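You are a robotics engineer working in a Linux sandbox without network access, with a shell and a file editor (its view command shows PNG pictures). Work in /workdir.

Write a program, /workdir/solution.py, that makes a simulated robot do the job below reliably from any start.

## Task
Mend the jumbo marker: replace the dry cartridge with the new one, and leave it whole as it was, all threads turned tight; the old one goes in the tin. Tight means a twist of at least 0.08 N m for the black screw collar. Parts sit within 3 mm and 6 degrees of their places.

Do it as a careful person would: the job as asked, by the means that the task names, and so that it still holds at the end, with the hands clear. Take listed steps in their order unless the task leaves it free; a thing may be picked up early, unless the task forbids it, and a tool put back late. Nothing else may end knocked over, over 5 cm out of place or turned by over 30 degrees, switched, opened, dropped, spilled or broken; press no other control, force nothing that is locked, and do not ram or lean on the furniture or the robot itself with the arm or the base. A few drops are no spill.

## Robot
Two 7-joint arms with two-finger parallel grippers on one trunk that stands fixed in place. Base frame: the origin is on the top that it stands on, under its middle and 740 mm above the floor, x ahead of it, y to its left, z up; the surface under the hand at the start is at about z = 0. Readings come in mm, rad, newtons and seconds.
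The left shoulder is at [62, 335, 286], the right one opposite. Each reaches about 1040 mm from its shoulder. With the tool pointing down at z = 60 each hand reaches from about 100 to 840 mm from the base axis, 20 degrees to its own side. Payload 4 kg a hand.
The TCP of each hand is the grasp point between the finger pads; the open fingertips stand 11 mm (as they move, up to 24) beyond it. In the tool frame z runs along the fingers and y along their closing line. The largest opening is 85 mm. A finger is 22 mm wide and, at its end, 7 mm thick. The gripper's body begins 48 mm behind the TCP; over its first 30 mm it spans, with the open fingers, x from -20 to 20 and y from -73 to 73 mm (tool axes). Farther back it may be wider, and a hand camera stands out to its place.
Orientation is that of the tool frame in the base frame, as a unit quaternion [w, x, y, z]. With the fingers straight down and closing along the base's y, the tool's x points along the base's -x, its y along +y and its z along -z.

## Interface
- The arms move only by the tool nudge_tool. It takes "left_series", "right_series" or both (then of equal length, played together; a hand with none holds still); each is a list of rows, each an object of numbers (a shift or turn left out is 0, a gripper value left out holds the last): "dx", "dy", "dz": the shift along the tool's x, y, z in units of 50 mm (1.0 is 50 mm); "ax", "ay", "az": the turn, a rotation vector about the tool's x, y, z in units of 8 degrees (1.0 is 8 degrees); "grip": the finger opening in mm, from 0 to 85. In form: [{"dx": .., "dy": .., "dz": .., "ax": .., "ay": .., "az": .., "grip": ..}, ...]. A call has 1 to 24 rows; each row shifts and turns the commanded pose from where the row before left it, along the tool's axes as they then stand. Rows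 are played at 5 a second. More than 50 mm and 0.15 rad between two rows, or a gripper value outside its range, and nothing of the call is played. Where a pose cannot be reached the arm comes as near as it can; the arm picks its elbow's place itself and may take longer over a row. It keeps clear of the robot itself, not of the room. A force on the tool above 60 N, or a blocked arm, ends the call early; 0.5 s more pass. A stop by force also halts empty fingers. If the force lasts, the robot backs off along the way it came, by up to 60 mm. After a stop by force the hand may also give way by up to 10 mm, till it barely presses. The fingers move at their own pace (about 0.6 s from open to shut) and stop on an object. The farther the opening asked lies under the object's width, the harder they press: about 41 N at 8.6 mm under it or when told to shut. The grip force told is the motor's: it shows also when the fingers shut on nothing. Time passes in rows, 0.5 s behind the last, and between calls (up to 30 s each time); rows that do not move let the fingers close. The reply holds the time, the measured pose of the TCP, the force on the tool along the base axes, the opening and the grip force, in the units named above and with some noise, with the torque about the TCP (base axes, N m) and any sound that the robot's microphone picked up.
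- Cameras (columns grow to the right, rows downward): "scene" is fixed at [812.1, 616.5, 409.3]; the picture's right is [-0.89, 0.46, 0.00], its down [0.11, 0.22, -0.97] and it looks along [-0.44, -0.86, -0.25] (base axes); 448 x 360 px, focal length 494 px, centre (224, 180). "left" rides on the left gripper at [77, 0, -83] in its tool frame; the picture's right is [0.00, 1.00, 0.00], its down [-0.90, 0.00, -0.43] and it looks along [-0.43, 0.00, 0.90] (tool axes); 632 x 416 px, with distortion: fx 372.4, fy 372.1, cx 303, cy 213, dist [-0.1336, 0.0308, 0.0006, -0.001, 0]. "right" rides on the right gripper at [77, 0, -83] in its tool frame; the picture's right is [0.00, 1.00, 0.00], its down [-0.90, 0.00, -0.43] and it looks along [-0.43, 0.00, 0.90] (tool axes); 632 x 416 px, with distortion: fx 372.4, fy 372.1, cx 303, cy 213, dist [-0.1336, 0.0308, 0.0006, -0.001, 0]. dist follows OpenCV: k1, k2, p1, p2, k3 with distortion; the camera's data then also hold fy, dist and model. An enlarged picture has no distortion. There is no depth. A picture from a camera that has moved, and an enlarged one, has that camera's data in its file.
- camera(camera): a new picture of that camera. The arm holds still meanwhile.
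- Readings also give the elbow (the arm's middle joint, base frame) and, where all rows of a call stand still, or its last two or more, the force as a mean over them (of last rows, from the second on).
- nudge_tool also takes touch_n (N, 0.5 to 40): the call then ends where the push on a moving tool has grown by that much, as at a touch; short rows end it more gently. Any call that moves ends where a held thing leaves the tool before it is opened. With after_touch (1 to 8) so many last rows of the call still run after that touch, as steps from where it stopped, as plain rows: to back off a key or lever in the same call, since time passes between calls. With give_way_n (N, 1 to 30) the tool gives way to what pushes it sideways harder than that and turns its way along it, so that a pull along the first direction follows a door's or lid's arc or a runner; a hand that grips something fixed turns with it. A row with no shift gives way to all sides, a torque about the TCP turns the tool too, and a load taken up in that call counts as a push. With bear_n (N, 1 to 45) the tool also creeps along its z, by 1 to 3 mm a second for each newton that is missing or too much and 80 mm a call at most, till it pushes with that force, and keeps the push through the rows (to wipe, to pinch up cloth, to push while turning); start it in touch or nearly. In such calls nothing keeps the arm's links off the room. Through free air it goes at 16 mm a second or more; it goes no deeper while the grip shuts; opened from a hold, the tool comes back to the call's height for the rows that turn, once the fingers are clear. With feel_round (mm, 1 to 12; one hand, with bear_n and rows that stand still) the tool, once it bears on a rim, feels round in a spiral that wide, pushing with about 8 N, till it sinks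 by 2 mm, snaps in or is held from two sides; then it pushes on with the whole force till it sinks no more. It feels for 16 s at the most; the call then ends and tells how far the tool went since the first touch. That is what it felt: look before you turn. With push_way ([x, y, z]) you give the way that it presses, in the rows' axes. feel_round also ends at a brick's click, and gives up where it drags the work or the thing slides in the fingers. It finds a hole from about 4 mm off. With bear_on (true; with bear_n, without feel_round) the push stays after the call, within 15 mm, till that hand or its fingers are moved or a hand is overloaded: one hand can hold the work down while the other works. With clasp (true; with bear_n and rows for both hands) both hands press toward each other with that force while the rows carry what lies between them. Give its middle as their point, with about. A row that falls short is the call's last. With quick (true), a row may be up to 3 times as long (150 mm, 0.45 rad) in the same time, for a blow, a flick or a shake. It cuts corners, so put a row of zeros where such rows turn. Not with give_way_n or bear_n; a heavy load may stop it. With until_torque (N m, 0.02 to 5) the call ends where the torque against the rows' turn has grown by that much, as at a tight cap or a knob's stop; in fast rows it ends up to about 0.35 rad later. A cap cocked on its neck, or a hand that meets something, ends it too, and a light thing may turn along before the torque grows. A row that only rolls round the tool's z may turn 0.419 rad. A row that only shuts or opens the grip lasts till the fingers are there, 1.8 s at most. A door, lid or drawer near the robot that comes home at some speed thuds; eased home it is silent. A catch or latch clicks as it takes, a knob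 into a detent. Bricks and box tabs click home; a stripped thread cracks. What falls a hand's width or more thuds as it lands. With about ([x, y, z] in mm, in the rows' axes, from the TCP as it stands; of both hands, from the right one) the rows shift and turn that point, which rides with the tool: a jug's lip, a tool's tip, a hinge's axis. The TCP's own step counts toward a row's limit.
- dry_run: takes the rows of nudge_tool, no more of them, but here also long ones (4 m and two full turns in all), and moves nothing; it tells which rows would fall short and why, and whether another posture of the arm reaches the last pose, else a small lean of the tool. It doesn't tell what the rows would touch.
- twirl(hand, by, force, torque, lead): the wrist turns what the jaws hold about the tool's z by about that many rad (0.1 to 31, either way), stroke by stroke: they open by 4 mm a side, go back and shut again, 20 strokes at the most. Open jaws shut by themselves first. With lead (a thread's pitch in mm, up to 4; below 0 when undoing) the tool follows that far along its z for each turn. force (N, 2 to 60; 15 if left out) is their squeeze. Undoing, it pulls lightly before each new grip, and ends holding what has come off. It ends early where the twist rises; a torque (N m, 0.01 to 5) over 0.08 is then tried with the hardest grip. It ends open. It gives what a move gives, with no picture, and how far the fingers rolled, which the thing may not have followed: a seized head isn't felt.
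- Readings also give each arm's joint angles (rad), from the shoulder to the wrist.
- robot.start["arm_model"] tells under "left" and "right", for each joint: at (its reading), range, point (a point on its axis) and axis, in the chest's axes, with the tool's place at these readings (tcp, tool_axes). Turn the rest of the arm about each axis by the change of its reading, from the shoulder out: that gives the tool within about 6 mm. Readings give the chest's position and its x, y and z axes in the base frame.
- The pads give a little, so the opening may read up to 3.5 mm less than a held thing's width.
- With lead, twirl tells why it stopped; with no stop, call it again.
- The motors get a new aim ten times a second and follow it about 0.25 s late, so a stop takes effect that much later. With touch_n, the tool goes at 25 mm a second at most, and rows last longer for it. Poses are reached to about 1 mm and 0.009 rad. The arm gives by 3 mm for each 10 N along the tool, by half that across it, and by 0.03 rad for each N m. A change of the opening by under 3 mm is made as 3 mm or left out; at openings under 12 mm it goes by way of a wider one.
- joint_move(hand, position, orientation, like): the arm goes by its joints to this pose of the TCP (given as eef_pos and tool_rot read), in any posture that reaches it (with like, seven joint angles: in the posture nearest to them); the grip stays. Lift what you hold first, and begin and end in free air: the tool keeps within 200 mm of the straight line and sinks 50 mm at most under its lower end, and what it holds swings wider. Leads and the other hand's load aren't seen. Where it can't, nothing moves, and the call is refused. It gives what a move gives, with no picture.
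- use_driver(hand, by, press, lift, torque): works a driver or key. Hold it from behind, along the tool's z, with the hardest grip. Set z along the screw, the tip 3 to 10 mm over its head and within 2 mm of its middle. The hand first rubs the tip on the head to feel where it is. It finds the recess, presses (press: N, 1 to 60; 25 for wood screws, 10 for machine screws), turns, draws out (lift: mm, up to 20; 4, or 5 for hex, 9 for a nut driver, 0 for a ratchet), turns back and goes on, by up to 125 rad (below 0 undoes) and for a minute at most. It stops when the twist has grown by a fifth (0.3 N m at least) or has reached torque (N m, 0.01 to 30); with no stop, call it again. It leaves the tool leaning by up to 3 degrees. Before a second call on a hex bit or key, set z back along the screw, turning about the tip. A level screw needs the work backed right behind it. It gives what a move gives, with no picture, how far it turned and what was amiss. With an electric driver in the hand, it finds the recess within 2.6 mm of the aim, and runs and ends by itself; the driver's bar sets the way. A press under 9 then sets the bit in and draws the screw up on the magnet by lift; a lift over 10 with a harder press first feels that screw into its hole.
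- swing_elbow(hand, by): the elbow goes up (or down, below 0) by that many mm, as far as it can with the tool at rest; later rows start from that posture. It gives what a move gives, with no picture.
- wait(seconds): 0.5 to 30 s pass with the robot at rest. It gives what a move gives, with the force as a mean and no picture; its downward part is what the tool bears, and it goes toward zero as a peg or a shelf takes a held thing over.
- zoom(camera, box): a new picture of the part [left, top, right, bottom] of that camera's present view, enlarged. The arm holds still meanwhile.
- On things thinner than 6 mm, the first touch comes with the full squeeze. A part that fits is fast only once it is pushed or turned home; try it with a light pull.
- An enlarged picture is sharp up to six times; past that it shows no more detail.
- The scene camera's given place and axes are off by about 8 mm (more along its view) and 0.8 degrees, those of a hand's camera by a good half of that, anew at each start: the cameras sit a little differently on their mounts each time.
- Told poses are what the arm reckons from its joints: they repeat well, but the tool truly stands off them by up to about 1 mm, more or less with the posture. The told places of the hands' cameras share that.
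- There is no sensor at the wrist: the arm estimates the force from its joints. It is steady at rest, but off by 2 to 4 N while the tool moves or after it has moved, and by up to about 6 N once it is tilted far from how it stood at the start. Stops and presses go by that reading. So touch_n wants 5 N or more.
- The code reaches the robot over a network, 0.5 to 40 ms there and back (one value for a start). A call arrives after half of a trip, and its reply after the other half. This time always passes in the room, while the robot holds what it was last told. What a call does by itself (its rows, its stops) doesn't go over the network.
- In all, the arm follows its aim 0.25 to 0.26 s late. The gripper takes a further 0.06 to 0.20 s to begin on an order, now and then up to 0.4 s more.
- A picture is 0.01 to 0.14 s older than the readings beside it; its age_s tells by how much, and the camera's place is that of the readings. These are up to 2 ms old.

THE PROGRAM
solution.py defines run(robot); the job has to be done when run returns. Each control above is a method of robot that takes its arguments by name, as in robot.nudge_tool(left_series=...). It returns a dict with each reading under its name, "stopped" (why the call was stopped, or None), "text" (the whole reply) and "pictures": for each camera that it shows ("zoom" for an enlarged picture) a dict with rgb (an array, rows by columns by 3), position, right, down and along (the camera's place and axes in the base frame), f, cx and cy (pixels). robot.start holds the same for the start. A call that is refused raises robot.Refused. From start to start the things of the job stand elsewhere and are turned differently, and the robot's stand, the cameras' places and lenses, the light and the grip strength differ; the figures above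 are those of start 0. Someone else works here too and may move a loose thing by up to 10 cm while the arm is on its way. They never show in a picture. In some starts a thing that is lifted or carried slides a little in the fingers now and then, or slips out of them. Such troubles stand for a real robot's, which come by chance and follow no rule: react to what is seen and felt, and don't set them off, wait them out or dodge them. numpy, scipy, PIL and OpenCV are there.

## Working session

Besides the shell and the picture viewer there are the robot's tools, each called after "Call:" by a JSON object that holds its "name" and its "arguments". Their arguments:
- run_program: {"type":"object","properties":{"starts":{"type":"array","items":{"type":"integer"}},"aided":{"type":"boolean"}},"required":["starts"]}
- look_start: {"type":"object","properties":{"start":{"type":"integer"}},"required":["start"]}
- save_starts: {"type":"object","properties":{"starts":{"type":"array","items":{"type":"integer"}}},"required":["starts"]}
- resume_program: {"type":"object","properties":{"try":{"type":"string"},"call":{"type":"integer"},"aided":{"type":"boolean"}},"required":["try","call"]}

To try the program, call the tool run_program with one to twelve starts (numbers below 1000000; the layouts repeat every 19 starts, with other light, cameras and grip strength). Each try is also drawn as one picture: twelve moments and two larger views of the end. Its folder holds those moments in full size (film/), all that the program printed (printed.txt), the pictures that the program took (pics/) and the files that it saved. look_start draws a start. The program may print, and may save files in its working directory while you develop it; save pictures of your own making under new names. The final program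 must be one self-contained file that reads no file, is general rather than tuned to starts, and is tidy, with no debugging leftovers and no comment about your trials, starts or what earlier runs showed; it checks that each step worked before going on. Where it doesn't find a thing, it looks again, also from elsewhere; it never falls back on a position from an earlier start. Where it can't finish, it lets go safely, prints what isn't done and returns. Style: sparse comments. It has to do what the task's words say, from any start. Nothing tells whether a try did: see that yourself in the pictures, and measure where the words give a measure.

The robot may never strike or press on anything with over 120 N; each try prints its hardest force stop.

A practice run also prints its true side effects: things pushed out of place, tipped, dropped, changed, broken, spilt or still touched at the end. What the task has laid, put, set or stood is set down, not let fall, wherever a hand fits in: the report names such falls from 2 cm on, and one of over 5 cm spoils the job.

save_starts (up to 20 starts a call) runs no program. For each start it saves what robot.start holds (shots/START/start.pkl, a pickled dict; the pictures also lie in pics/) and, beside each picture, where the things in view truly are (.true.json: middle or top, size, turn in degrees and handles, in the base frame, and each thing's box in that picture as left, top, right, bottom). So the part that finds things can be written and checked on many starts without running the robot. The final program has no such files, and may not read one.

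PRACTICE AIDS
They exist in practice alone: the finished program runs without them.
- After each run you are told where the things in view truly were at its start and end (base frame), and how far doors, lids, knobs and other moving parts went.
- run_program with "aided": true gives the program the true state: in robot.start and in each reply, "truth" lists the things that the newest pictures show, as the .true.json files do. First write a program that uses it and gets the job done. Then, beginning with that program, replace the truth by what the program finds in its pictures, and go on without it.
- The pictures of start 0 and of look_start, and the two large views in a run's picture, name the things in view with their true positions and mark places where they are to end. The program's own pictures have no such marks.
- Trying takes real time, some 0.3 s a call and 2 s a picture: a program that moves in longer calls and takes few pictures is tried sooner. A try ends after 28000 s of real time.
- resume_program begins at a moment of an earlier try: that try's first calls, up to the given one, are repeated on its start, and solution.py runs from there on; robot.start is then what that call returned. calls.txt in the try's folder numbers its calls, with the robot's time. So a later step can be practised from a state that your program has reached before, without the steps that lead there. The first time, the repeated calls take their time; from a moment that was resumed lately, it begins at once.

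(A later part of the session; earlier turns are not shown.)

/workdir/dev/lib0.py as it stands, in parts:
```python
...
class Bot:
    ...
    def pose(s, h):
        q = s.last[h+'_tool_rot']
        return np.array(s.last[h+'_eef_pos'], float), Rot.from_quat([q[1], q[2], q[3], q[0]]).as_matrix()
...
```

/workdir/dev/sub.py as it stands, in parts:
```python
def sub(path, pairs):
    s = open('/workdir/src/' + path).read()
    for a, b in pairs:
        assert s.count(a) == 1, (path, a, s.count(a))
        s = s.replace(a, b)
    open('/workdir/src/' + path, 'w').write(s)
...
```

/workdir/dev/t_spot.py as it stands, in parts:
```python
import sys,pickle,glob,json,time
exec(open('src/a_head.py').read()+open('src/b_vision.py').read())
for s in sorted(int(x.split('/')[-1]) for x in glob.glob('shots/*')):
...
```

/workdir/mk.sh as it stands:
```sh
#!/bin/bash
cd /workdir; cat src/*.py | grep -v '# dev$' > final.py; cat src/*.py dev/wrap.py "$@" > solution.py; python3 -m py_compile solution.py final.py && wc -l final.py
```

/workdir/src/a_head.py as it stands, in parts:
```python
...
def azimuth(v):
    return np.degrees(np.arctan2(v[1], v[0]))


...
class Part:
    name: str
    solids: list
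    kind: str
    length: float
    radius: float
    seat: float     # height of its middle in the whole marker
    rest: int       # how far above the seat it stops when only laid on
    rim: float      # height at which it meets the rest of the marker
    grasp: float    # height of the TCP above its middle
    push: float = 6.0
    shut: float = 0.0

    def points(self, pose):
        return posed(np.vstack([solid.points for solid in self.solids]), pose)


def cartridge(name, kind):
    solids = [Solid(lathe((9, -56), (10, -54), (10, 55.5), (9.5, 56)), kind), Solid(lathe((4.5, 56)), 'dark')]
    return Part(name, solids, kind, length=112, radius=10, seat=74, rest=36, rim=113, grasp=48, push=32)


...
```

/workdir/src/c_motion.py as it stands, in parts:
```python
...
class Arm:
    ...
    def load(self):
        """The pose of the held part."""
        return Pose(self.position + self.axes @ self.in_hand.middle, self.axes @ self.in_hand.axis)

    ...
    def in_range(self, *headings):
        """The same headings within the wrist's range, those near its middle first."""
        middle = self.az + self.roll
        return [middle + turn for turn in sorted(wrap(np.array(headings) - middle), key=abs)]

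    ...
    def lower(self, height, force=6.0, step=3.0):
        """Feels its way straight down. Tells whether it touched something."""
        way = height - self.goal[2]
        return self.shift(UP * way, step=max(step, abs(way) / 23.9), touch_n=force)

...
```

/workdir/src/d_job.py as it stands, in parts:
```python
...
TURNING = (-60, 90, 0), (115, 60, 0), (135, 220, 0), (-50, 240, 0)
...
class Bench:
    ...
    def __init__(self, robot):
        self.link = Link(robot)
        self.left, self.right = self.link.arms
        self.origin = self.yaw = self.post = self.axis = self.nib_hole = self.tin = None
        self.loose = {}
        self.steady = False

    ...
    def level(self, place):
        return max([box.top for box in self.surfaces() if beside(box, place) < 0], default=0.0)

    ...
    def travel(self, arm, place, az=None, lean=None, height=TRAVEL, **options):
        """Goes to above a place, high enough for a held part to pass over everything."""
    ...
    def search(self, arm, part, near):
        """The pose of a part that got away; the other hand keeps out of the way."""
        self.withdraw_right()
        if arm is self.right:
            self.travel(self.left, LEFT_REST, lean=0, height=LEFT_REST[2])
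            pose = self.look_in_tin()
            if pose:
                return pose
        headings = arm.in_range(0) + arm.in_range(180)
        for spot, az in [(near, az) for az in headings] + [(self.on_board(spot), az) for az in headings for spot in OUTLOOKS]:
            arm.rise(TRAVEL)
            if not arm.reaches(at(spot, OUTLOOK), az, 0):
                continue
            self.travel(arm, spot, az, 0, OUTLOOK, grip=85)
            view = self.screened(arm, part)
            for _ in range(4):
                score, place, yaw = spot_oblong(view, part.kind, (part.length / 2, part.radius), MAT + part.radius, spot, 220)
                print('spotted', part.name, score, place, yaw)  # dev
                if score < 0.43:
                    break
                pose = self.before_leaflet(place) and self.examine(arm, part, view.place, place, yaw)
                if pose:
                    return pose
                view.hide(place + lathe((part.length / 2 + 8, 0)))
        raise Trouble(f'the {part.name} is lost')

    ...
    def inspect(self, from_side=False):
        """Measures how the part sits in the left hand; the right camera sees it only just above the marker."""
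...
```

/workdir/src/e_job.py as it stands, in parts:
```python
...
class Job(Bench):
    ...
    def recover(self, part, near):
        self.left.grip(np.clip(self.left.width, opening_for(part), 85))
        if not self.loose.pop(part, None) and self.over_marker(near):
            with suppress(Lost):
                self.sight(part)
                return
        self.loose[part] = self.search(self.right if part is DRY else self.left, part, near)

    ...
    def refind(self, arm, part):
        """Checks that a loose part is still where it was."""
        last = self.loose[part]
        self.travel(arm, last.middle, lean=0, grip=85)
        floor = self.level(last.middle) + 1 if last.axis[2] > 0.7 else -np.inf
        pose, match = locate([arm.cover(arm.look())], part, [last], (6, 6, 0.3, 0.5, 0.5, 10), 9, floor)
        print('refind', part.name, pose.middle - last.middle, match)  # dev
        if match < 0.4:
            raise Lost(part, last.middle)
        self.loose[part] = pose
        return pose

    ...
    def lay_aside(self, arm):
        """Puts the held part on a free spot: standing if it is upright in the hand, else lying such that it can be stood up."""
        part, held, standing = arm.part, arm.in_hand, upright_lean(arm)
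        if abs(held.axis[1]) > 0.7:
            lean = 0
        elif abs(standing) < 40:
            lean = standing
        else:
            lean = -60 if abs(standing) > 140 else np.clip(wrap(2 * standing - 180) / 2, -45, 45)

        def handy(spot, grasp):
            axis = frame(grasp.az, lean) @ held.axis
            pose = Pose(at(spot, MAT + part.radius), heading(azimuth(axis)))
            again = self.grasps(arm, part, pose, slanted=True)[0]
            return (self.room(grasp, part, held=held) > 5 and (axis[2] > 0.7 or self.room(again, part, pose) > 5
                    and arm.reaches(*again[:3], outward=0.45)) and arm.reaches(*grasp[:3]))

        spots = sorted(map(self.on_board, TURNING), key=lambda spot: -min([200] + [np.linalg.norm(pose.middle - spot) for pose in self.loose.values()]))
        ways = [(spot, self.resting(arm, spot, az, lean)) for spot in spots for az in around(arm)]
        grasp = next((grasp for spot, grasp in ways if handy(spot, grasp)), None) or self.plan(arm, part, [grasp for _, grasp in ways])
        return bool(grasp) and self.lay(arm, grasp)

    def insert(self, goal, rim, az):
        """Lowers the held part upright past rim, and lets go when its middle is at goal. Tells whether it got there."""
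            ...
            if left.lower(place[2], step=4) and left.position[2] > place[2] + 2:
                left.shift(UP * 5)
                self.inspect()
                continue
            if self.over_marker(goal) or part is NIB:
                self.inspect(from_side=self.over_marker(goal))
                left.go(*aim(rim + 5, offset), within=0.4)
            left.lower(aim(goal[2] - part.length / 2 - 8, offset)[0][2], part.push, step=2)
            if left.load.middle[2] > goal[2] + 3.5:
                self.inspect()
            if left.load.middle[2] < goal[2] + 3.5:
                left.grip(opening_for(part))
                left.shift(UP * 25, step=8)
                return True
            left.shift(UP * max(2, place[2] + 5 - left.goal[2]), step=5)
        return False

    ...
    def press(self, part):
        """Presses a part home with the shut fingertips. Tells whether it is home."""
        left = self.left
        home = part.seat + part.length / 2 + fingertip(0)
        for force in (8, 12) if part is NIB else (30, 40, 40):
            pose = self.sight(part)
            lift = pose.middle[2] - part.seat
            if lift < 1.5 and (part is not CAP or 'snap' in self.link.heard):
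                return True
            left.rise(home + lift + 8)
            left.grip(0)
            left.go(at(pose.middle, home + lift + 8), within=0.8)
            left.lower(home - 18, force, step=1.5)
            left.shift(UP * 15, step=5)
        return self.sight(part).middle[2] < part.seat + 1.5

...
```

```bash
cd /workdir && cat src/b_vision.py; cat dev/wrap.py dev/inject.py dev/q1.py dev/after.sh dev/brief.sh dev/sub.py
```

```text
# ---------------------------------------------------------------- vision

def is_flat(solid):
    return np.ptp(solid.points[:, 2]) == 0


class View:
    """A picture; mount is the camera's error, a shift and a turn in its own axes."""

    def __init__(self, picture, mount=np.zeros(6)):
        self.mount = mount
        self.place = np.array(picture['position'], float)
        self.axes = Rotation.from_matrix([picture[k] for k in ('right', 'down', 'along')]).as_matrix()
        self.focal = np.array([picture['f'], picture.get('fy', picture['f'])])
        self.centre = np.array([picture['cx'], picture['cy']])
        self.dist = picture.get('dist', np.zeros(5))
        self.rgb = picture['rgb'].astype(np.float32)
        r, g, b = self.rgb.transpose(2, 0, 1)
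        self.colour = {'blue': b - (r + g) / 2, 'felt': 80 * np.log((2 * b + 40) / (r + g + 40)),
                       'wood': r - b, 'dark': -(r + g + b) / 3, 'light': np.minimum(r, b)}
        r, g, b = cv2.blur(self.rgb, (3, 3)).transpose(2, 0, 1)
        total = r + g + b + 20
        blue = (b - np.maximum(r, g)) / total
        self.kind = {'blue': np.clip(blue / 0.1 - 0.8, 0, 1),
                     'wood': np.clip((r - b) / total / 0.04, 0, 1),
                     'mat': np.clip((g - r) / total / 0.03 - 0.5, 0, 1) * (blue < 0.08)}
        self.open = np.ones(total.shape, np.float32)

    def project(self, points, mount=None):
        mount = self.mount if mount is None else mount
        d = ((points - self.place) @ self.axes.T - mount[:3]) @ turned(mount[3:])
        depth = np.maximum(d[..., 2], 1.0)
        x, y = d[..., 0] / depth, d[..., 1] / depth
        k1, k2, p1, p2 = self.dist[:4]
        r2 = np.minimum(x * x + y * y, 2)
        k = 1 + k1 * r2 + k2 * r2 * r2
        bent = [x * k + 2 * p1 * x * y + p2 * (r2 + 2 * x * x), y * k + p1 * (r2 + 2 * y * y) + 2 * p2 * x * y]
        return np.stack(bent, -1) * self.focal + self.centre

    def hide(self, points):
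        cv2.fillConvexPoly(self.open, cv2.convexHull(np.rint(self.project(points)).astype(np.int32)), 0)

    def sample(self, image, points):
        pixels = self.project(points).astype(np.float32)
        return cv2.remap(image, pixels[..., 0], pixels[..., 1], cv2.INTER_LINEAR)

    def share(self, kind, points):
        """The share of the points, along their last axis but one, that show this kind of surface."""
        image = self.kind[kind]
        col, row = np.moveaxis(np.rint(self.project(points)).astype(int), -1, 0)
        inside = (col >= 0) & (col < image.shape[1]) & (row >= 0) & (row < image.shape[0])
        return (image[row * inside, col * inside] * inside).mean(-1)

    def faces(self, flat):
        return unit(np.cross(flat[1] - flat[0], flat[2] - flat[1])) @ unit(self.place - flat[0]) > 0.3

    def learn_mat(self, points):
        """Tells colourless things by their tint against that of the mat, on which the points lie."""
        logs = np.log(cv2.GaussianBlur(self.rgb, (0, 0), 1.5) + 8)
        shown = self.sample(self.open * self.kind['mat'], points[None])[0] > 0.5
        tint = np.median(self.sample(logs, points[None, shown])[0] if shown.sum() > 10 else logs.reshape(-1, 3), axis=0)
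        r, g, b = (logs - tint).transpose(2, 0, 1)
        grey = ((r + b - 2 * g > 0.07) & (np.abs(r - b) < 0.25)).astype(np.float32)
        self.kind.update(grey=grey, dark=grey * (g < -0.1), light=grey * (g > 0))

    def outline(self, points, mount):
        """Samples of the outline: the weights that make them of the points, their pixels and their outward normals."""
        pixels = self.project(points, mount)
        first = cv2.convexHull(pixels.astype(np.float32), returnPoints=False)[:, 0]
        second = np.roll(first, -1)
        sides = pixels[second] - pixels[first]
        lengths = np.linalg.norm(sides, axis=1) + 1e-9
        ends = np.r_[0, np.cumsum(lengths)]
        way = np.arange(0, ends[-1], max(3, ends[-1] / 300))
        k = np.searchsorted(ends, way, 'right') - 1
        part = ((way - ends[k]) / lengths[k])[:, None]
        weights = np.eye(len(points))[first[k]] * (1 - part) + np.eye(len(points))[second[k]] * part
        return weights, self.project(weights @ points, mount), sides[k, ::-1] * [1, -1] / lengths[k, None]

    def edges(self, colour, pixels, normals, reach):
        """How far out along each normal the colour falls most steeply, whether it does, and whether that is in view."""
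        t = np.arange(-reach - 2, reach + 2.01, 0.5)
        col, row = np.moveaxis(pixels[:, None] + t[:, None] * normals[:, None], -1, 0).astype(np.float32)
        line = cv2.remap(self.colour[colour], col, row, cv2.INTER_LINEAR, borderMode=cv2.BORDER_REPLICATE)
        seen = cv2.remap(self.open, col, row, cv2.INTER_NEAREST)[:, len(t) // 2 - 3:len(t) // 2 + 4].all(1)
        fall = sum(line[:, 4 - k:len(t) - 4 - k] - line[:, 4 + k:len(t) - 4 + k] for k in (1, 2, 3, 4)) / 4
        k, n = fall[:, 1:-1].argmax(1) + 1, np.arange(len(pixels))
        a, b, c = fall[n, k - 1], fall[n, k], fall[n, k + 1]
        return t[k + 4] + 0.25 * (a - c) / np.minimum(a - 2 * b + c, -1e-6), (b > 7) & (b >= a) & (b >= c), seen

    def marks(self, solids, shapes, span, mount):
        """For each solid: how much of its outline is in view, and the samples of it that have an edge within span mm."""
        outlines = [self.outline(points, mount) for points in shapes]
        for solid, points, (weights, pixels, normals) in zip(solids, shapes, outlines):
            scale = min(max(self.focal[0] / np.linalg.norm(points.mean(0) - self.place), 1.5), 6)
            offset, found, seen = self.edges(solid.colour, pixels, normals, round(span * scale))
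            seen &= weights @ solid.points[:, 2] >= solid.low
            if is_flat(solid):
                seen &= self.faces(points)
            for other, (_, rim, outward) in zip(solids, outlines):
                if not is_flat(solid) and other is not solid and other.colour == solid.colour:
                    seen &= ((pixels[:, None] - rim) * outward).sum(-1).max(1) > 0
            found &= seen
            yield seen.sum(), weights[found], (pixels + offset[:, None] * normals)[found], normals[found] / scale


def fit(views, solids, arrange, guess, spread, reach, mount=False):
    """Fits the outlines of solids, whose points arrange(values) places, to the edges in the views.

    With mount, the first six values are the camera's error. Returns the values, and for each solid
    how much of its outline lies on an edge and how much of it is in view.
    """
    guess, spread = np.array(guess, float), np.array(spread, float)
    values = guess

    def misses(v):
        shapes = arrange(v)
        return [[((view.project(weights @ points, v[:6] if mount else None) - edge) * normals).sum(1)
                 for points, (_, weights, edge, normals) in zip(shapes, found)] for view, found in zip(views, marks)]

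    def flat(v):
        return np.concatenate([miss for of_view in misses(v) for miss in of_view])

    for span in [s for s in (20, 14, 9, 6, 4, 2.5, 1.5) if s <= reach]:
        marks = [list(view.marks(solids, arrange(values), span, values[:6] if mount else None)) for view in views]
        miss, sigma = flat(values), max(0.4, span / 4)
        slope = np.column_stack([(flat(values + step) - miss) * 100 for step in np.diag(spread / 100)])
        before, step = (values - guess) / spread, np.zeros(len(values))
        for _ in range(6):
            weight = 0.25 / (sigma ** 2 + (miss + slope @ step) ** 2)
            step = -np.linalg.solve(slope.T * weight @ slope + np.eye(len(values)), slope.T * weight @ miss + before)
        values = values + step * spread
    hits = np.sum([[(np.abs(miss) < 0.6).sum() for miss in of_view] for of_view in misses(values)], axis=0)
    return values, hits, np.sum([[mark[0] for mark in found] for found in marks], axis=0)


def locate(views, part, guesses, spread, reach=4, floor=-np.inf):
    """The pose near one of the guesses that best explains the views, and the share of the outline that it explains.

    spread tells how far the part may be shifted and turned; what of it stands below floor is hidden.
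    """
    best = guesses[0], 0.0
    for guess in guesses:
        solids = [solid._replace(low=floor - guess.middle[2]) for solid in part.solids]
        bodies = [posed(solid.points, guess) - guess.middle for solid in solids]
        values, hits, shown = fit(views, solids, lambda v: [body @ turned(v[3:]).T + guess.middle + v[:3] for body in bodies],
                                  np.zeros(6), spread, reach)
        match = hits.sum() / max(shown.sum(), 20)
        if match > best[1] + 0.02:
            best = Pose(guess.middle + values[:3], turned(values[3:]) @ guess.axis), match
    return best


def likeness(view, part, guess):
    """How well a view bears out a pose: by the outline, and by whether the part's mouth is darker than its lip."""
    pose, match = locate([view], part, [guess], (2, 2, 1, 1, 1, 3))
    for mouth in filter(is_flat, part.solids):
        if view.faces(posed(mouth.points, pose)):
            radius, z = np.hypot(*mouth.points[0, :2]), mouth.points[0, 2]
            hole, lip = (np.median(view.sample(view.rgb.sum(2) + 1, posed(lathe((r, z)), pose)[None])) for r in (radius / 2, radius + 1.3))
            return match, 3 * np.clip(0.93 - hole / max(lip, 1), -0.07, 0.2)
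    return match, 0.0


def spot_board(view):
    """The best guess in one view: a score, the marker's place and the board's yaw."""
    grid = lattice(np.arange(100, 850, 5), np.arange(-500, 500, 5), 0)[:, None]
    score = view.share('blue', grid + np.outer([140, 150, 160], UP))
    grid, score = grid[score > 0.3], score[score > 0.3]
    score *= view.share('wood', grid + lathe((27, BLOCK_TOP), n=12)) * view.share('mat', grid + lathe((75, MAT), n=16))
    yaws = np.arange(-180, 180, 2.0)
    spare = np.array([placed(SPARE_SPOT + np.outer(range(-19, 52, 14), UP), 0, 0, yaw) for yaw in yaws])
    stand = np.array([placed(STAND_SPOT + lathe((17, STAND_TOP), n=8) * [2.4, 1, 1], 0, 0, yaw) for yaw in yaws])
    best = 0.0, None, None
    for k in np.argsort(-score)[:30]:
        both = score[k] * view.share('blue', grid[k] + spare) * view.share('wood', grid[k] + stand)
        if both.max() > best[0]:
            best = both.max(), grid[k, 0], yaws[both.argmax()]
    return best


def spot_oblong(view, kind, half, height, centre, span):
    """The oblong of this kind and these half sizes that stands out most near centre: score, place and yaw."""
    cell, rim = min(2.5, half[1] / 4), min(14, half[1] + 2)
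    ticks = np.arange(-span - half[0] - rim, span + half[0] + rim, cell)
    grid = (lattice(ticks, ticks, 0) + at(centre, height)).reshape(len(ticks), -1, 3)
    plan = view.sample((2 * view.kind[kind] - 1) * view.open, grid)
    near = np.linalg.norm(grid - at(centre, height), axis=-1) < span
    size = int((np.hypot(*half) + rim) / cell) + 1
    x, y = np.meshgrid(*[np.arange(-size, size + 1) * cell] * 2)
    best = -1.0, None, None
    for yaw in range(0, 180, 4):
        c, s, _ = heading(yaw)
        out = np.maximum(np.abs(x * c + y * s) - half[0], np.abs(y * c - x * s) - half[1])
        inside, ring = out < 0, (out >= 0) & (out < rim)
        score = cv2.filter2D(plan, -1, (inside / inside.sum() - ring / ring.sum()) / 2, borderType=cv2.BORDER_CONSTANT) * near
        if score.max() > best[0]:
            best = score.max(), grid.reshape(-1, 3)[score.argmax()], yaw
    return best


# ================================================================ dev wrapper
import traceback, builtins
np.set_printoptions(precision=2, suppress=True, linewidth=200)
_log = open('log.txt', 'w')
def _w(s):
    _log.write(s + '\n'); _log.flush()
def print(*a):
    _w('      ## ' + ' '.join(str(x) for x in a))
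SHORT = {'cartridge': 'NEW', 'dry cartridge': 'DRY', 'felt nib': 'NIB', 'black screw collar': 'COL', 'jumbo marker cap': 'CAP', 'jumbo marker barrel': 'BAR', 'tin': 'TIN', 'refill work board': 'BOARD', 'jumbo marker leaflet': 'LEAF'}
class Logged:
    def __init__(s, robot):
        s.r = robot; s.Refused = robot.Refused; s.n = 0; s.T = {}; s.start = s.eat(dict(robot.start), 'start')
    def eat(s, rep, line):
        ch = []
        for t in rep.pop('truth', None) or []:
            if 'centre' in t:
                k = SHORT.get(t['name'], t['name']); v = (*[round(x) for x in t['centre']], round(t['yaw']), round(t['tilt']))
                if s.T.get(k) != v: ch.append(f'{k}{v}'.replace(' ', ''))
                s.T[k] = v
        _w(line + ('   {' + ' '.join(ch) + '}' if ch else ''))
        return rep
    def __getattr__(s, name):
        def f(**kw):
            s.n += 1
            try: rep = dict(getattr(s.r, name)(**kw))
            except s.Refused as e:
                _w(f'{s.n} {name} REFUSED {e}'); raise
            h = kw.get('hand') or kw.get('camera') or ('left' if 'left_series' in kw else 'right')
            line = f"{s.n} {name[:3]} {h[0]}"
            if name not in ('camera', 'zoom', 'dry_run'):
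                q = rep[h + '_tool_rot']; R = Rotation.from_quat([*q[1:], q[0]]).as_matrix(); az = azimuth(R[:, 1]) - 90
                lean = np.degrees(np.arctan2(R[:, 2] @ heading(az), -R[2, 2]))
                opts = ' '.join(f'{k[:5]}={v}' for k, v in kw.items() if k in ('touch_n', 'until_torque', 'bear_n', 'feel_round'))
                o = 'right' if h == 'left' else 'left'
                line += f" t{rep['clock']:.0f} {rep[h+'_eef_pos']} az{az:.1f} ln{lean:.1f} F{rep[h+'_force']} Tz{rep[h+'_ft_torque'][2]} w{rep[h+'_width']} g{rep[h+'_grasp_force']:.0f} oz{rep[o+'_eef_pos'][2]} J{np.round(rep[h+'_joint angles'], 1).tolist()} {opts}".replace(', ', ',')
                extra = [l for l in rep['text'].split('\n') if l and not l.startswith(('left_', 'right_', 'clock', 'chest', 'left joints allow', 'right joints allow', 'truth', 'Truth'))]
                if extra: line += ' >> ' + ' | '.join(extra)[:260]
            return s.eat(rep, line)
        return f
def dev_tin(job):
    t = job.link.robot.T['TIN']; return np.array([t[0], t[1], 0.]), t[3]
_run = run
def run(robot):
    try: _run(Logged(robot))
    except Exception:
        _w(traceback.format_exc()); builtins.print(traceback.format_exc()[-600:])


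# dev: lets a part fall in mid-carry. PLAN maps a start's fingerprint index to (part, n-th long carrying move, share of the move)
PLACES = {3: [940, 568, 352], 23: [897, 521, 509], 33: [1035, 863, 640], 8: [795, 627, 401], 5: [1056, -508, 456], 17: [1247, -67, 453], 35: [1017, 500, 374], 26: [1072, 491, 337], 27: [969, 474, 505], 21: [979, 586, 383], 9: [1032, 529, 363], 2: [1026, 507, 394], 11: [832, 665, 411], 25: [938, 637, 398], 13: [806, 1019, 409], 6: [903, 573, 491], 14: [974, 515, 497], 19: [620, 680, 426], 29: [1184, 781, 531], 30: [1004, 546, 405], 24: [1047, 972, 447], 55: [1576, 90, 551], 36: [1528, -38, 703], 7: [732, 643, 487], 0: [812, 616, 409], 31: [837, 584, 536], 22: [868, 617, 338], 20: [928, 549, 504], 10: [964, 525, 438], 18: [947, 549, 441], 15: [913, 607, 390], 32: [787, 644, 439], 37: [921, 542, 505], 12: [951, 955, 477], 16: [1231, 765, 454], 4: [846, 562, 492], 1: [952, 581, 357], 28: [826, 642, 458], 34: [820, 658, 389]}
def which(p): return min(PLACES, key=lambda k: np.linalg.norm(np.subtract(PLACES[k], p)))
def inject(plans):
    global _run
    base = _run
    def go(robot):
        key = which(robot.start['pictures']['scene']['position'])
        todo = list(plans(key)); print('inject', key, todo); count = {}
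        play = Arm.play
        def rigged(self, rows, **o):
            way = sum(np.hypot(np.hypot(r.get('dx', 0), r.get('dy', 0)), r.get('dz', 0)) for r in rows) * 50
            flat = np.linalg.norm((sum(np.array([r.get(k, 0) for k in ('dx', 'dy', 'dz')]) for r in rows) * 50 @ self.aim.T)[:2])
            if self.part and flat > 55:
                n = count[self.part.name] = count.get(self.part.name, 0) + 1
                for name, k, share, *tilt in todo:
                    if self.part.name.startswith(name) and k == n:
                        cut = int(share * (len(rows) - 1))
                        if tilt:
                            Arm.play = play; play(self, rows[:cut + 1]); self.sync(); az = self.az
                            self.shift(UP * 0, tilt[1] if len(tilt) > 1 else az, tilt[0]); print('DROPPING tilted', name)
                            w = self.width; part = self.part; self.grip(w + 14); self.shift(UP * 0, az, 0); self.part = part; Arm.play = rigged
                            return play(self, [{'dz': 0.}])
                        rows = [dict(r) for r in rows]; rows[cut]['grip'] = self.width + 14; print('DROPPING', name)
            return play(self, rows, **o)
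        Arm.play = rigged
        base(robot)
    _run = go
inject(lambda key: {9: [('cap', 2, .95)], 24: [('cap', 1, .9, -70, 200)], 25: [('new', 1, .3, -50, 200)], 18: [('dry', 1, .2)], 37: [('collar', 1, .8, -70, 200)], 12: [('nib', 1, .5)], 31: [('nib', 2, .5, -60, 200)]}.get(key, []))
#!/bin/bash
mkdir -p /tmp/l; sed -n '/DROPPING\|## lost/,$p' $1/log.txt > /tmp/l/log.txt; grep -m2 -o 'thud.*' /tmp/l/log.txt | cut -c1-160; dev/brief.sh /tmp/l 130 | head -${2:-40}
#!/bin/bash
# notes of a run with the call before each
awk '/^ +## /{ if (last!="") print "      ["n"]"; last=""; print; next } /^[0-9]+ /{n=$1; last=$0}' $1/log.txt | sed 's/array//g; s/Pose(middle=//; s/  */ /g' | awk '/^ \[[0-9]+\]$/{printf "%s",$0; next}{print}' | cut -c1-${2:-150}
def sub(path, pairs):
    s = open('/workdir/src/' + path).read()
    for a, b in pairs:
        assert s.count(a) == 1, (path, a, s.count(a))
        s = s.replace(a, b)
    open('/workdir/src/' + path, 'w').write(s)
def between(path, a, b, new):
    s = open('/workdir/src/' + path).read()
    i = s.index(a); j = s.index(b, i + 1) if b else len(s)
    open('/workdir/src/' + path, 'w').write(s[:i] + new + s[j:])
```

```bash
cd /workdir && cp -r src old/src_v2c && python3 - <<'E'
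import sys; sys.path.insert(0,'dev')
from sub import *
sub('a_head.py', [
("    shut: float = 0.0\n", "    shut: float = 0.0\n    slack: float = 3.5    # how far above its rest it may stick and still be let go\n"),
("grasp=48, push=32)", "grasp=48, push=32, slack=30)"),
])
sub('e_job.py', [
("""            if left.load.middle[2] > goal[2] + 3.5:
                self.inspect()
            if left.load.middle[2] < goal[2] + 3.5:
""", """            if left.load.middle[2] > goal[2] + 3.5:
                self.inspect()
            if left.load.middle[2] < goal[2] + part.slack:
"""),
("left.lower(home - 18, force, step=1.5)", "left.lower(home - 28, force, step=1.5)"),
("""        self.travel(arm, last.middle, lean=0, grip=85)
        floor = self.level(last.middle) + 1 if last.axis[2] > 0.7 else -np.inf
""", """        az = arm.az if abs(last.axis[2]) > 0.7 else arm.in_range(azimuth(last.axis), azimuth(-last.axis))[0]
        self.travel(arm, last.middle, az, 0, grip=85)
        floor = self.level(last.middle) + 1 if last.axis[2] > 0.7 else -np.inf
"""),
("        self.loose.pop(part, None)\n\n    def grasps", "        self.loose.pop(part, None)\n        self.vacated = pose.middle\n\n    def grasps"),
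("""        spots = sorted(map(self.on_board, TURNING), key=lambda spot: -min([200] + [np.linalg.norm(pose.middle - spot) for pose in self.loose.values()]))
""", """        shunned = np.array([self.vacated] + [pose.middle for pose in self.loose.values()])
        spots = sorted(map(self.on_board, TURNING), key=lambda spot: -np.linalg.norm(shunned - spot, axis=1).min())
"""),
])
sub('d_job.py', [
("if score < 0.43:", "if score < 0.4:"),
("        self.loose = {}\n", "        self.loose, self.vacated = {}, np.zeros(3)\n"),
])
E
./mk.sh dev/inject.py dev/q1.py; ls
```

```text
1259 final.py
__pycache__
dev
final.py
mk.sh
old
pics
runs
shots
solution.py
src
start0
summ.py
v
```

Call:
{"name": "run_program", "arguments": {"starts": [12], "aided": true}}

```text
start 12: the program ran to its end; ended at 732 s after 554 calls; force stops 0; side effects: none; picture: runs/034_start12/film.png
truly, at the start (base frame, mm): cartridge middle [424.0, 120.0, 69.0], turned 90.0 degrees; black screw collar middle [430.0, -50.0, 122.0], turned 90.0 degrees; jumbo marker cap middle [430.0, -50.0, 150.0], turned 90.0 degrees; tin top [460.0, -260.0, 13.0], turned 90.0 degrees; tin middle [460.0, -260.0, 23.0], turned 90.0 degrees; jumbo marker barrel middle [430.0, -50.0, 63.0], turned 90.0 degrees; jumbo marker leaflet middle [181.0, 7.0, 133.0], turned 93.0 degrees; refill work board middle [460.0, -50.0, 22.0], turned 90.0 degrees
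truly, at the end (base frame, mm): felt nib middle [431.0, -50.0, 138.0], turned -5.0 degrees; black screw collar middle [431.0, -50.0, 122.0], turned -150.0 degrees; jumbo marker cap middle [431.0, -50.0, 150.0], turned 90.0 degrees; dry cartridge middle [461.0, -258.0, 23.0], turned 22.0 degrees; tin top [460.0, -260.0, 13.0], turned 90.0 degrees; jumbo marker barrel middle [431.0, -50.0, 63.0], turned 91.0 degrees; tin middle [460.0, -260.0, 23.0], turned 90.0 degrees; refill work board middle [460.0, -50.0, 22.0], turned 90.0 degrees; jumbo marker leaflet middle [181.0, 7.0, 133.0], turned 93.0 degrees
```

```bash
cd /workdir && dev/brief.sh runs/034_start12 170
```

```text
 ## inject 12 [('nib', 1, 0.5)]
 [3] ## tin 0.8232257 [ 463.78 -263.08 36. ] 92
 [16] ## survey [ 4.68 -1.23 0.35 -0.12 0.1 0.53 430.11 -50.02 -0.24 0.01 0.25 -0.05 0.09 -0.09 0.17] [0.91 1. 0.68 0.84 0.87]
 [25] ## right [ 1.54 -3.46 1.58 0.31 0.44 0.28] [0.86 0.84 0.73 0.71]
 [34] ## sight cap [ 0.6 -0.17 -0.32] 0.9822064056939501
 [42] ## reseat -0.09999999999999432 -0.6999999999999602
 [48] ## inspect cap [-0.24 0.99 -0.1 ] [1.16 0.23] 0.8676470588235294
 [58] ## sight collar [ 0.46 0.12 -0.57] 0.5127388535031847
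 [87] ## reseat -0.30000000000001137 -0.8000000000000114
 [93] ## inspect collar [ 0.11 -0.18 -0.85] [-0.1 -0.67] 0.78125
 [105] ## sight nib [0.04 0.17 0.03] 1.0
 [113] ## reseat -0.5 -0.6999999999999886
 [117] ## DROPPING nib
 [118] ## lost nib [478.1 120.6 209.4]
 [131] ## spotted nib 0.75271463 [494.6 56.1 15. ] 60
 [141] ## examined ([495.73, 57.33, 15.17]), axis=([ 0.49, 0.87, -0.03])) 0.6878980891719745
 [151] ## votes [0.74 0. 0.49 0. ] ([495.84, 57.6 , 15.01]), axis=([ 0.5 , 0.87, -0.02])) 0.7194719471947195
 [156] ## board [0.22 0.25 0.01] [0.78 0.8 ]
 [170] ## sight dry cartridge [ 0.12 -0.28 -0.29] 0.782608695652174
 [179] ## reseat 0.4000000000000057 -0.6999999999999744
 [185] ## sight dry cartridge [-0.3 0.11 27.56] 0.8743169398907104
 [196] ## reseat 4.999999999999972 -0.6000000000000085
 [201] ## inspect dry cartridge [-0.03 0.65 -0.43] [-0.73 0.02] 0.585635359116022
 [205] ## inspect dry cartridge [0.12 0.09 0.17] [-0.76 -0.02] 0.6077348066298343
 [213] ## tin 0.65582424 [ 459.78 -259.58 36. ] 92
 [215] ## tin 0.6353949 [ 460.78 -258.58 36. ] 92
 [224] ## tin 0.84941924 [ 461.78 -260.08 36. ] 92
 [226] ## in tin ([ 461.66, -259.41, 22.93]), axis=([-0.37, 0.93, 0.01])) 0.9310344827586207
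 [230] ## board [0.15 0.47 0.02] [0.78 0.8 ]
 [244] ## refind new cartridge [-0.52 0.3 0.01] 0.8648648648648649
 [256] ## inspect new cartridge [-0.22 0.59 -0.17] [-0.17 0.2 ] 0.7486338797814208
 [260] ## inspect new cartridge [ 0.09 -0.11 0.06] [-0.05 0.14] 0.8424657534246576
 [266] ## inspect new cartridge [-0.12 0.14 0.05] [-0.49 -0.36] 0.5300546448087432
 [273] ## sight new cartridge [ 0.89 -0.18 39.58] 0.9135135135135135
 [283] ## sight new cartridge [ 1.17 -1.26 0.11] 0.785234899328859
 [286] ## refind nib [0.03 0.24 0. ] 0.8461538461538461
 [297] ## refind nib [ 0.1 -0.05 0. ] 0.8717948717948718
 [300] ## refind nib [ 0.12 -0.06 0. ] 0.8717948717948718
 [303] ## refind cap [ 1.29 -0.4 0.01] 1.0
 [323] ## lost cap [381.3 190.95 27.41]
 [330] ## spotted cap 0.8994623 [384.3 191.45 24.2 ] 4
 [341] ## examined ([381.76, 190.57, 26.8 ]), axis=([-0.01, -0. , 1. ])) 1.0
 [352] ## votes [ 1. 0. 0.61 -0.21] ([381.56, 190.44, 26.47]), axis=([-0., -0., 1.])) 1.0
 [356] ## refind nib [0.3 0.18 0. ] 0.8974358974358975
 [359] ## refind nib [ 0. -0.03 0. ] 0.9230769230769231
 [378] ## lost nib [371.47 41.8 15.11]
 [386] ## spotted nib 0.8437221 [371.47 41.8 15. ] 76
 [396] ## examined ([370.63, 42.01, 13.71]), axis=([ 0.27, 0.96, -0.01])) 0.9483870967741935
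 [406] ## votes [0.96 0. 0.6 0. ] ([371.02, 41.81, 14.3 ]), axis=([ 0.27, 0.96, -0.01])) 0.8970099667774086
 [409] ## refind nib [ 0.42 -0.37 0. ] 0.8157894736842105
 [423] ## board [ 0.86 0.72 -0.01] [0.78 1. ]
 [433] ## inspect nib [ 0.02 0.11 -0.06] [-0.02 -0.72] 0.6190476190476191
 [437] ## inspect nib [0.09 0.04 0.08] [-1.26 -0.51] 0.6193181818181818
 [448] ## sight nib [ 1.33 -0.58 0.26] 0.8508771929824561
 [451] ## refind collar [ 0.56 -0.73 -0.03] 0.9259259259259259
 [465] ## inspect collar [-0.15 0.52 -1.66] [0.64 0.22] 0.7172774869109948
 [469] ## inspect collar [-0.42 0.67 1.02] [-0.49 -0.67] 0.7813620071684588
 [481] ## sight collar [1.28 0.01 5.17] 0.6319444444444444
 [508] ## sight collar [ 0.96 -0.35 -0.24] 0.49683544303797467
 [511] ## refind cap [ 0.06 -0.59 -0. ] 1.0
 [525] ## inspect cap [-0.33 0.84 -0.11] [0.97 0.83] 0.8161764705882353
 [529] ## inspect cap [-0.2 0.21 0.43] [0.82 1.03] 0.8924731182795699
 [540] ## sight cap [ 1.26 -0.53 0.92] 0.9851851851851852
 [549] ## sight cap [ 1.42 -1.26 -0.04] 0.9817518248175182
```

View /workdir/runs/034_start12/film.png

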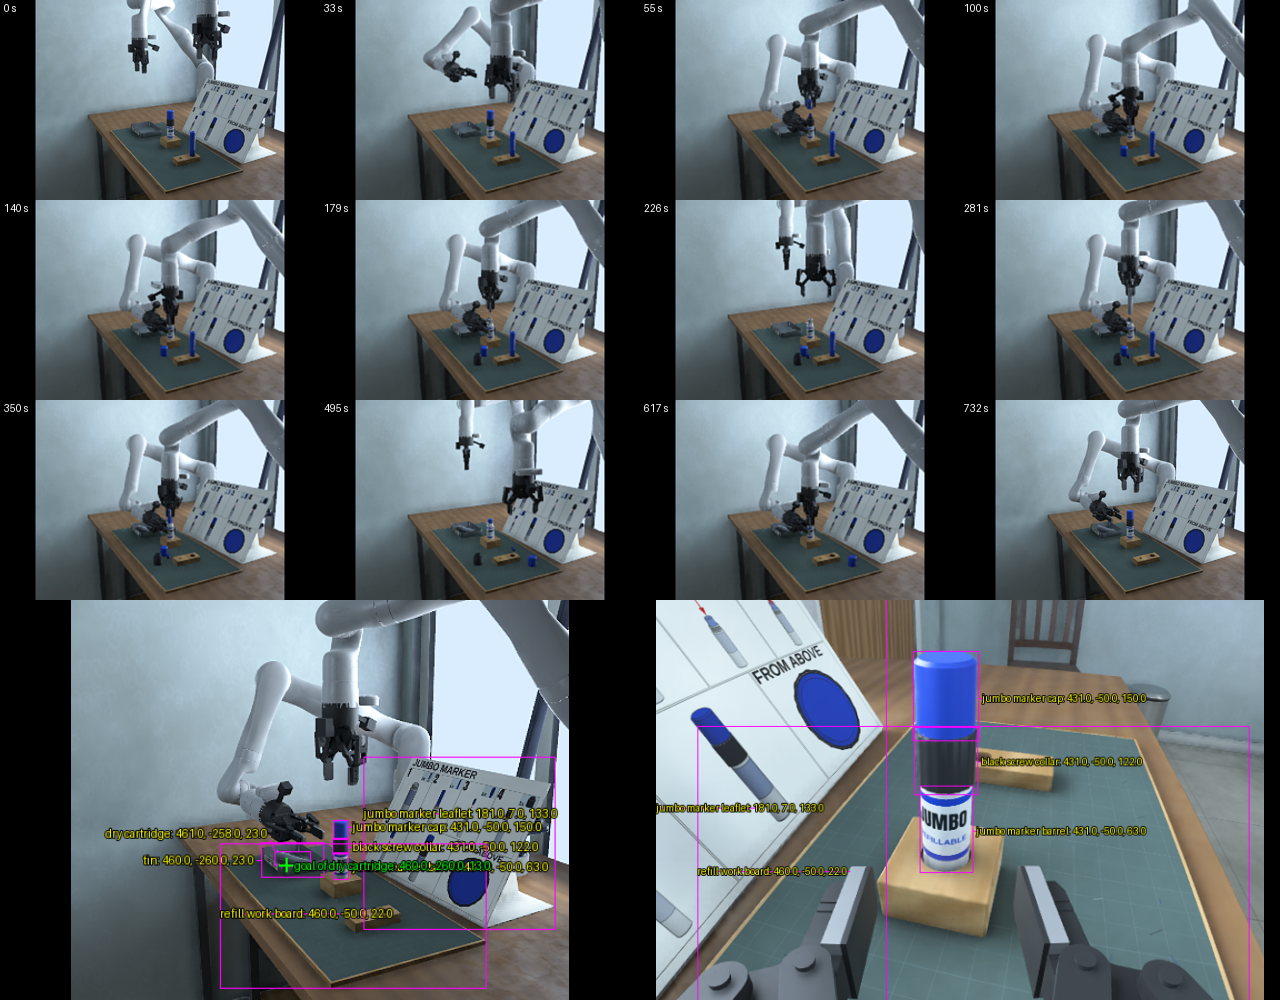

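```bash
cd /workdir && ./mk.sh
```

```text
1259 final.py
```

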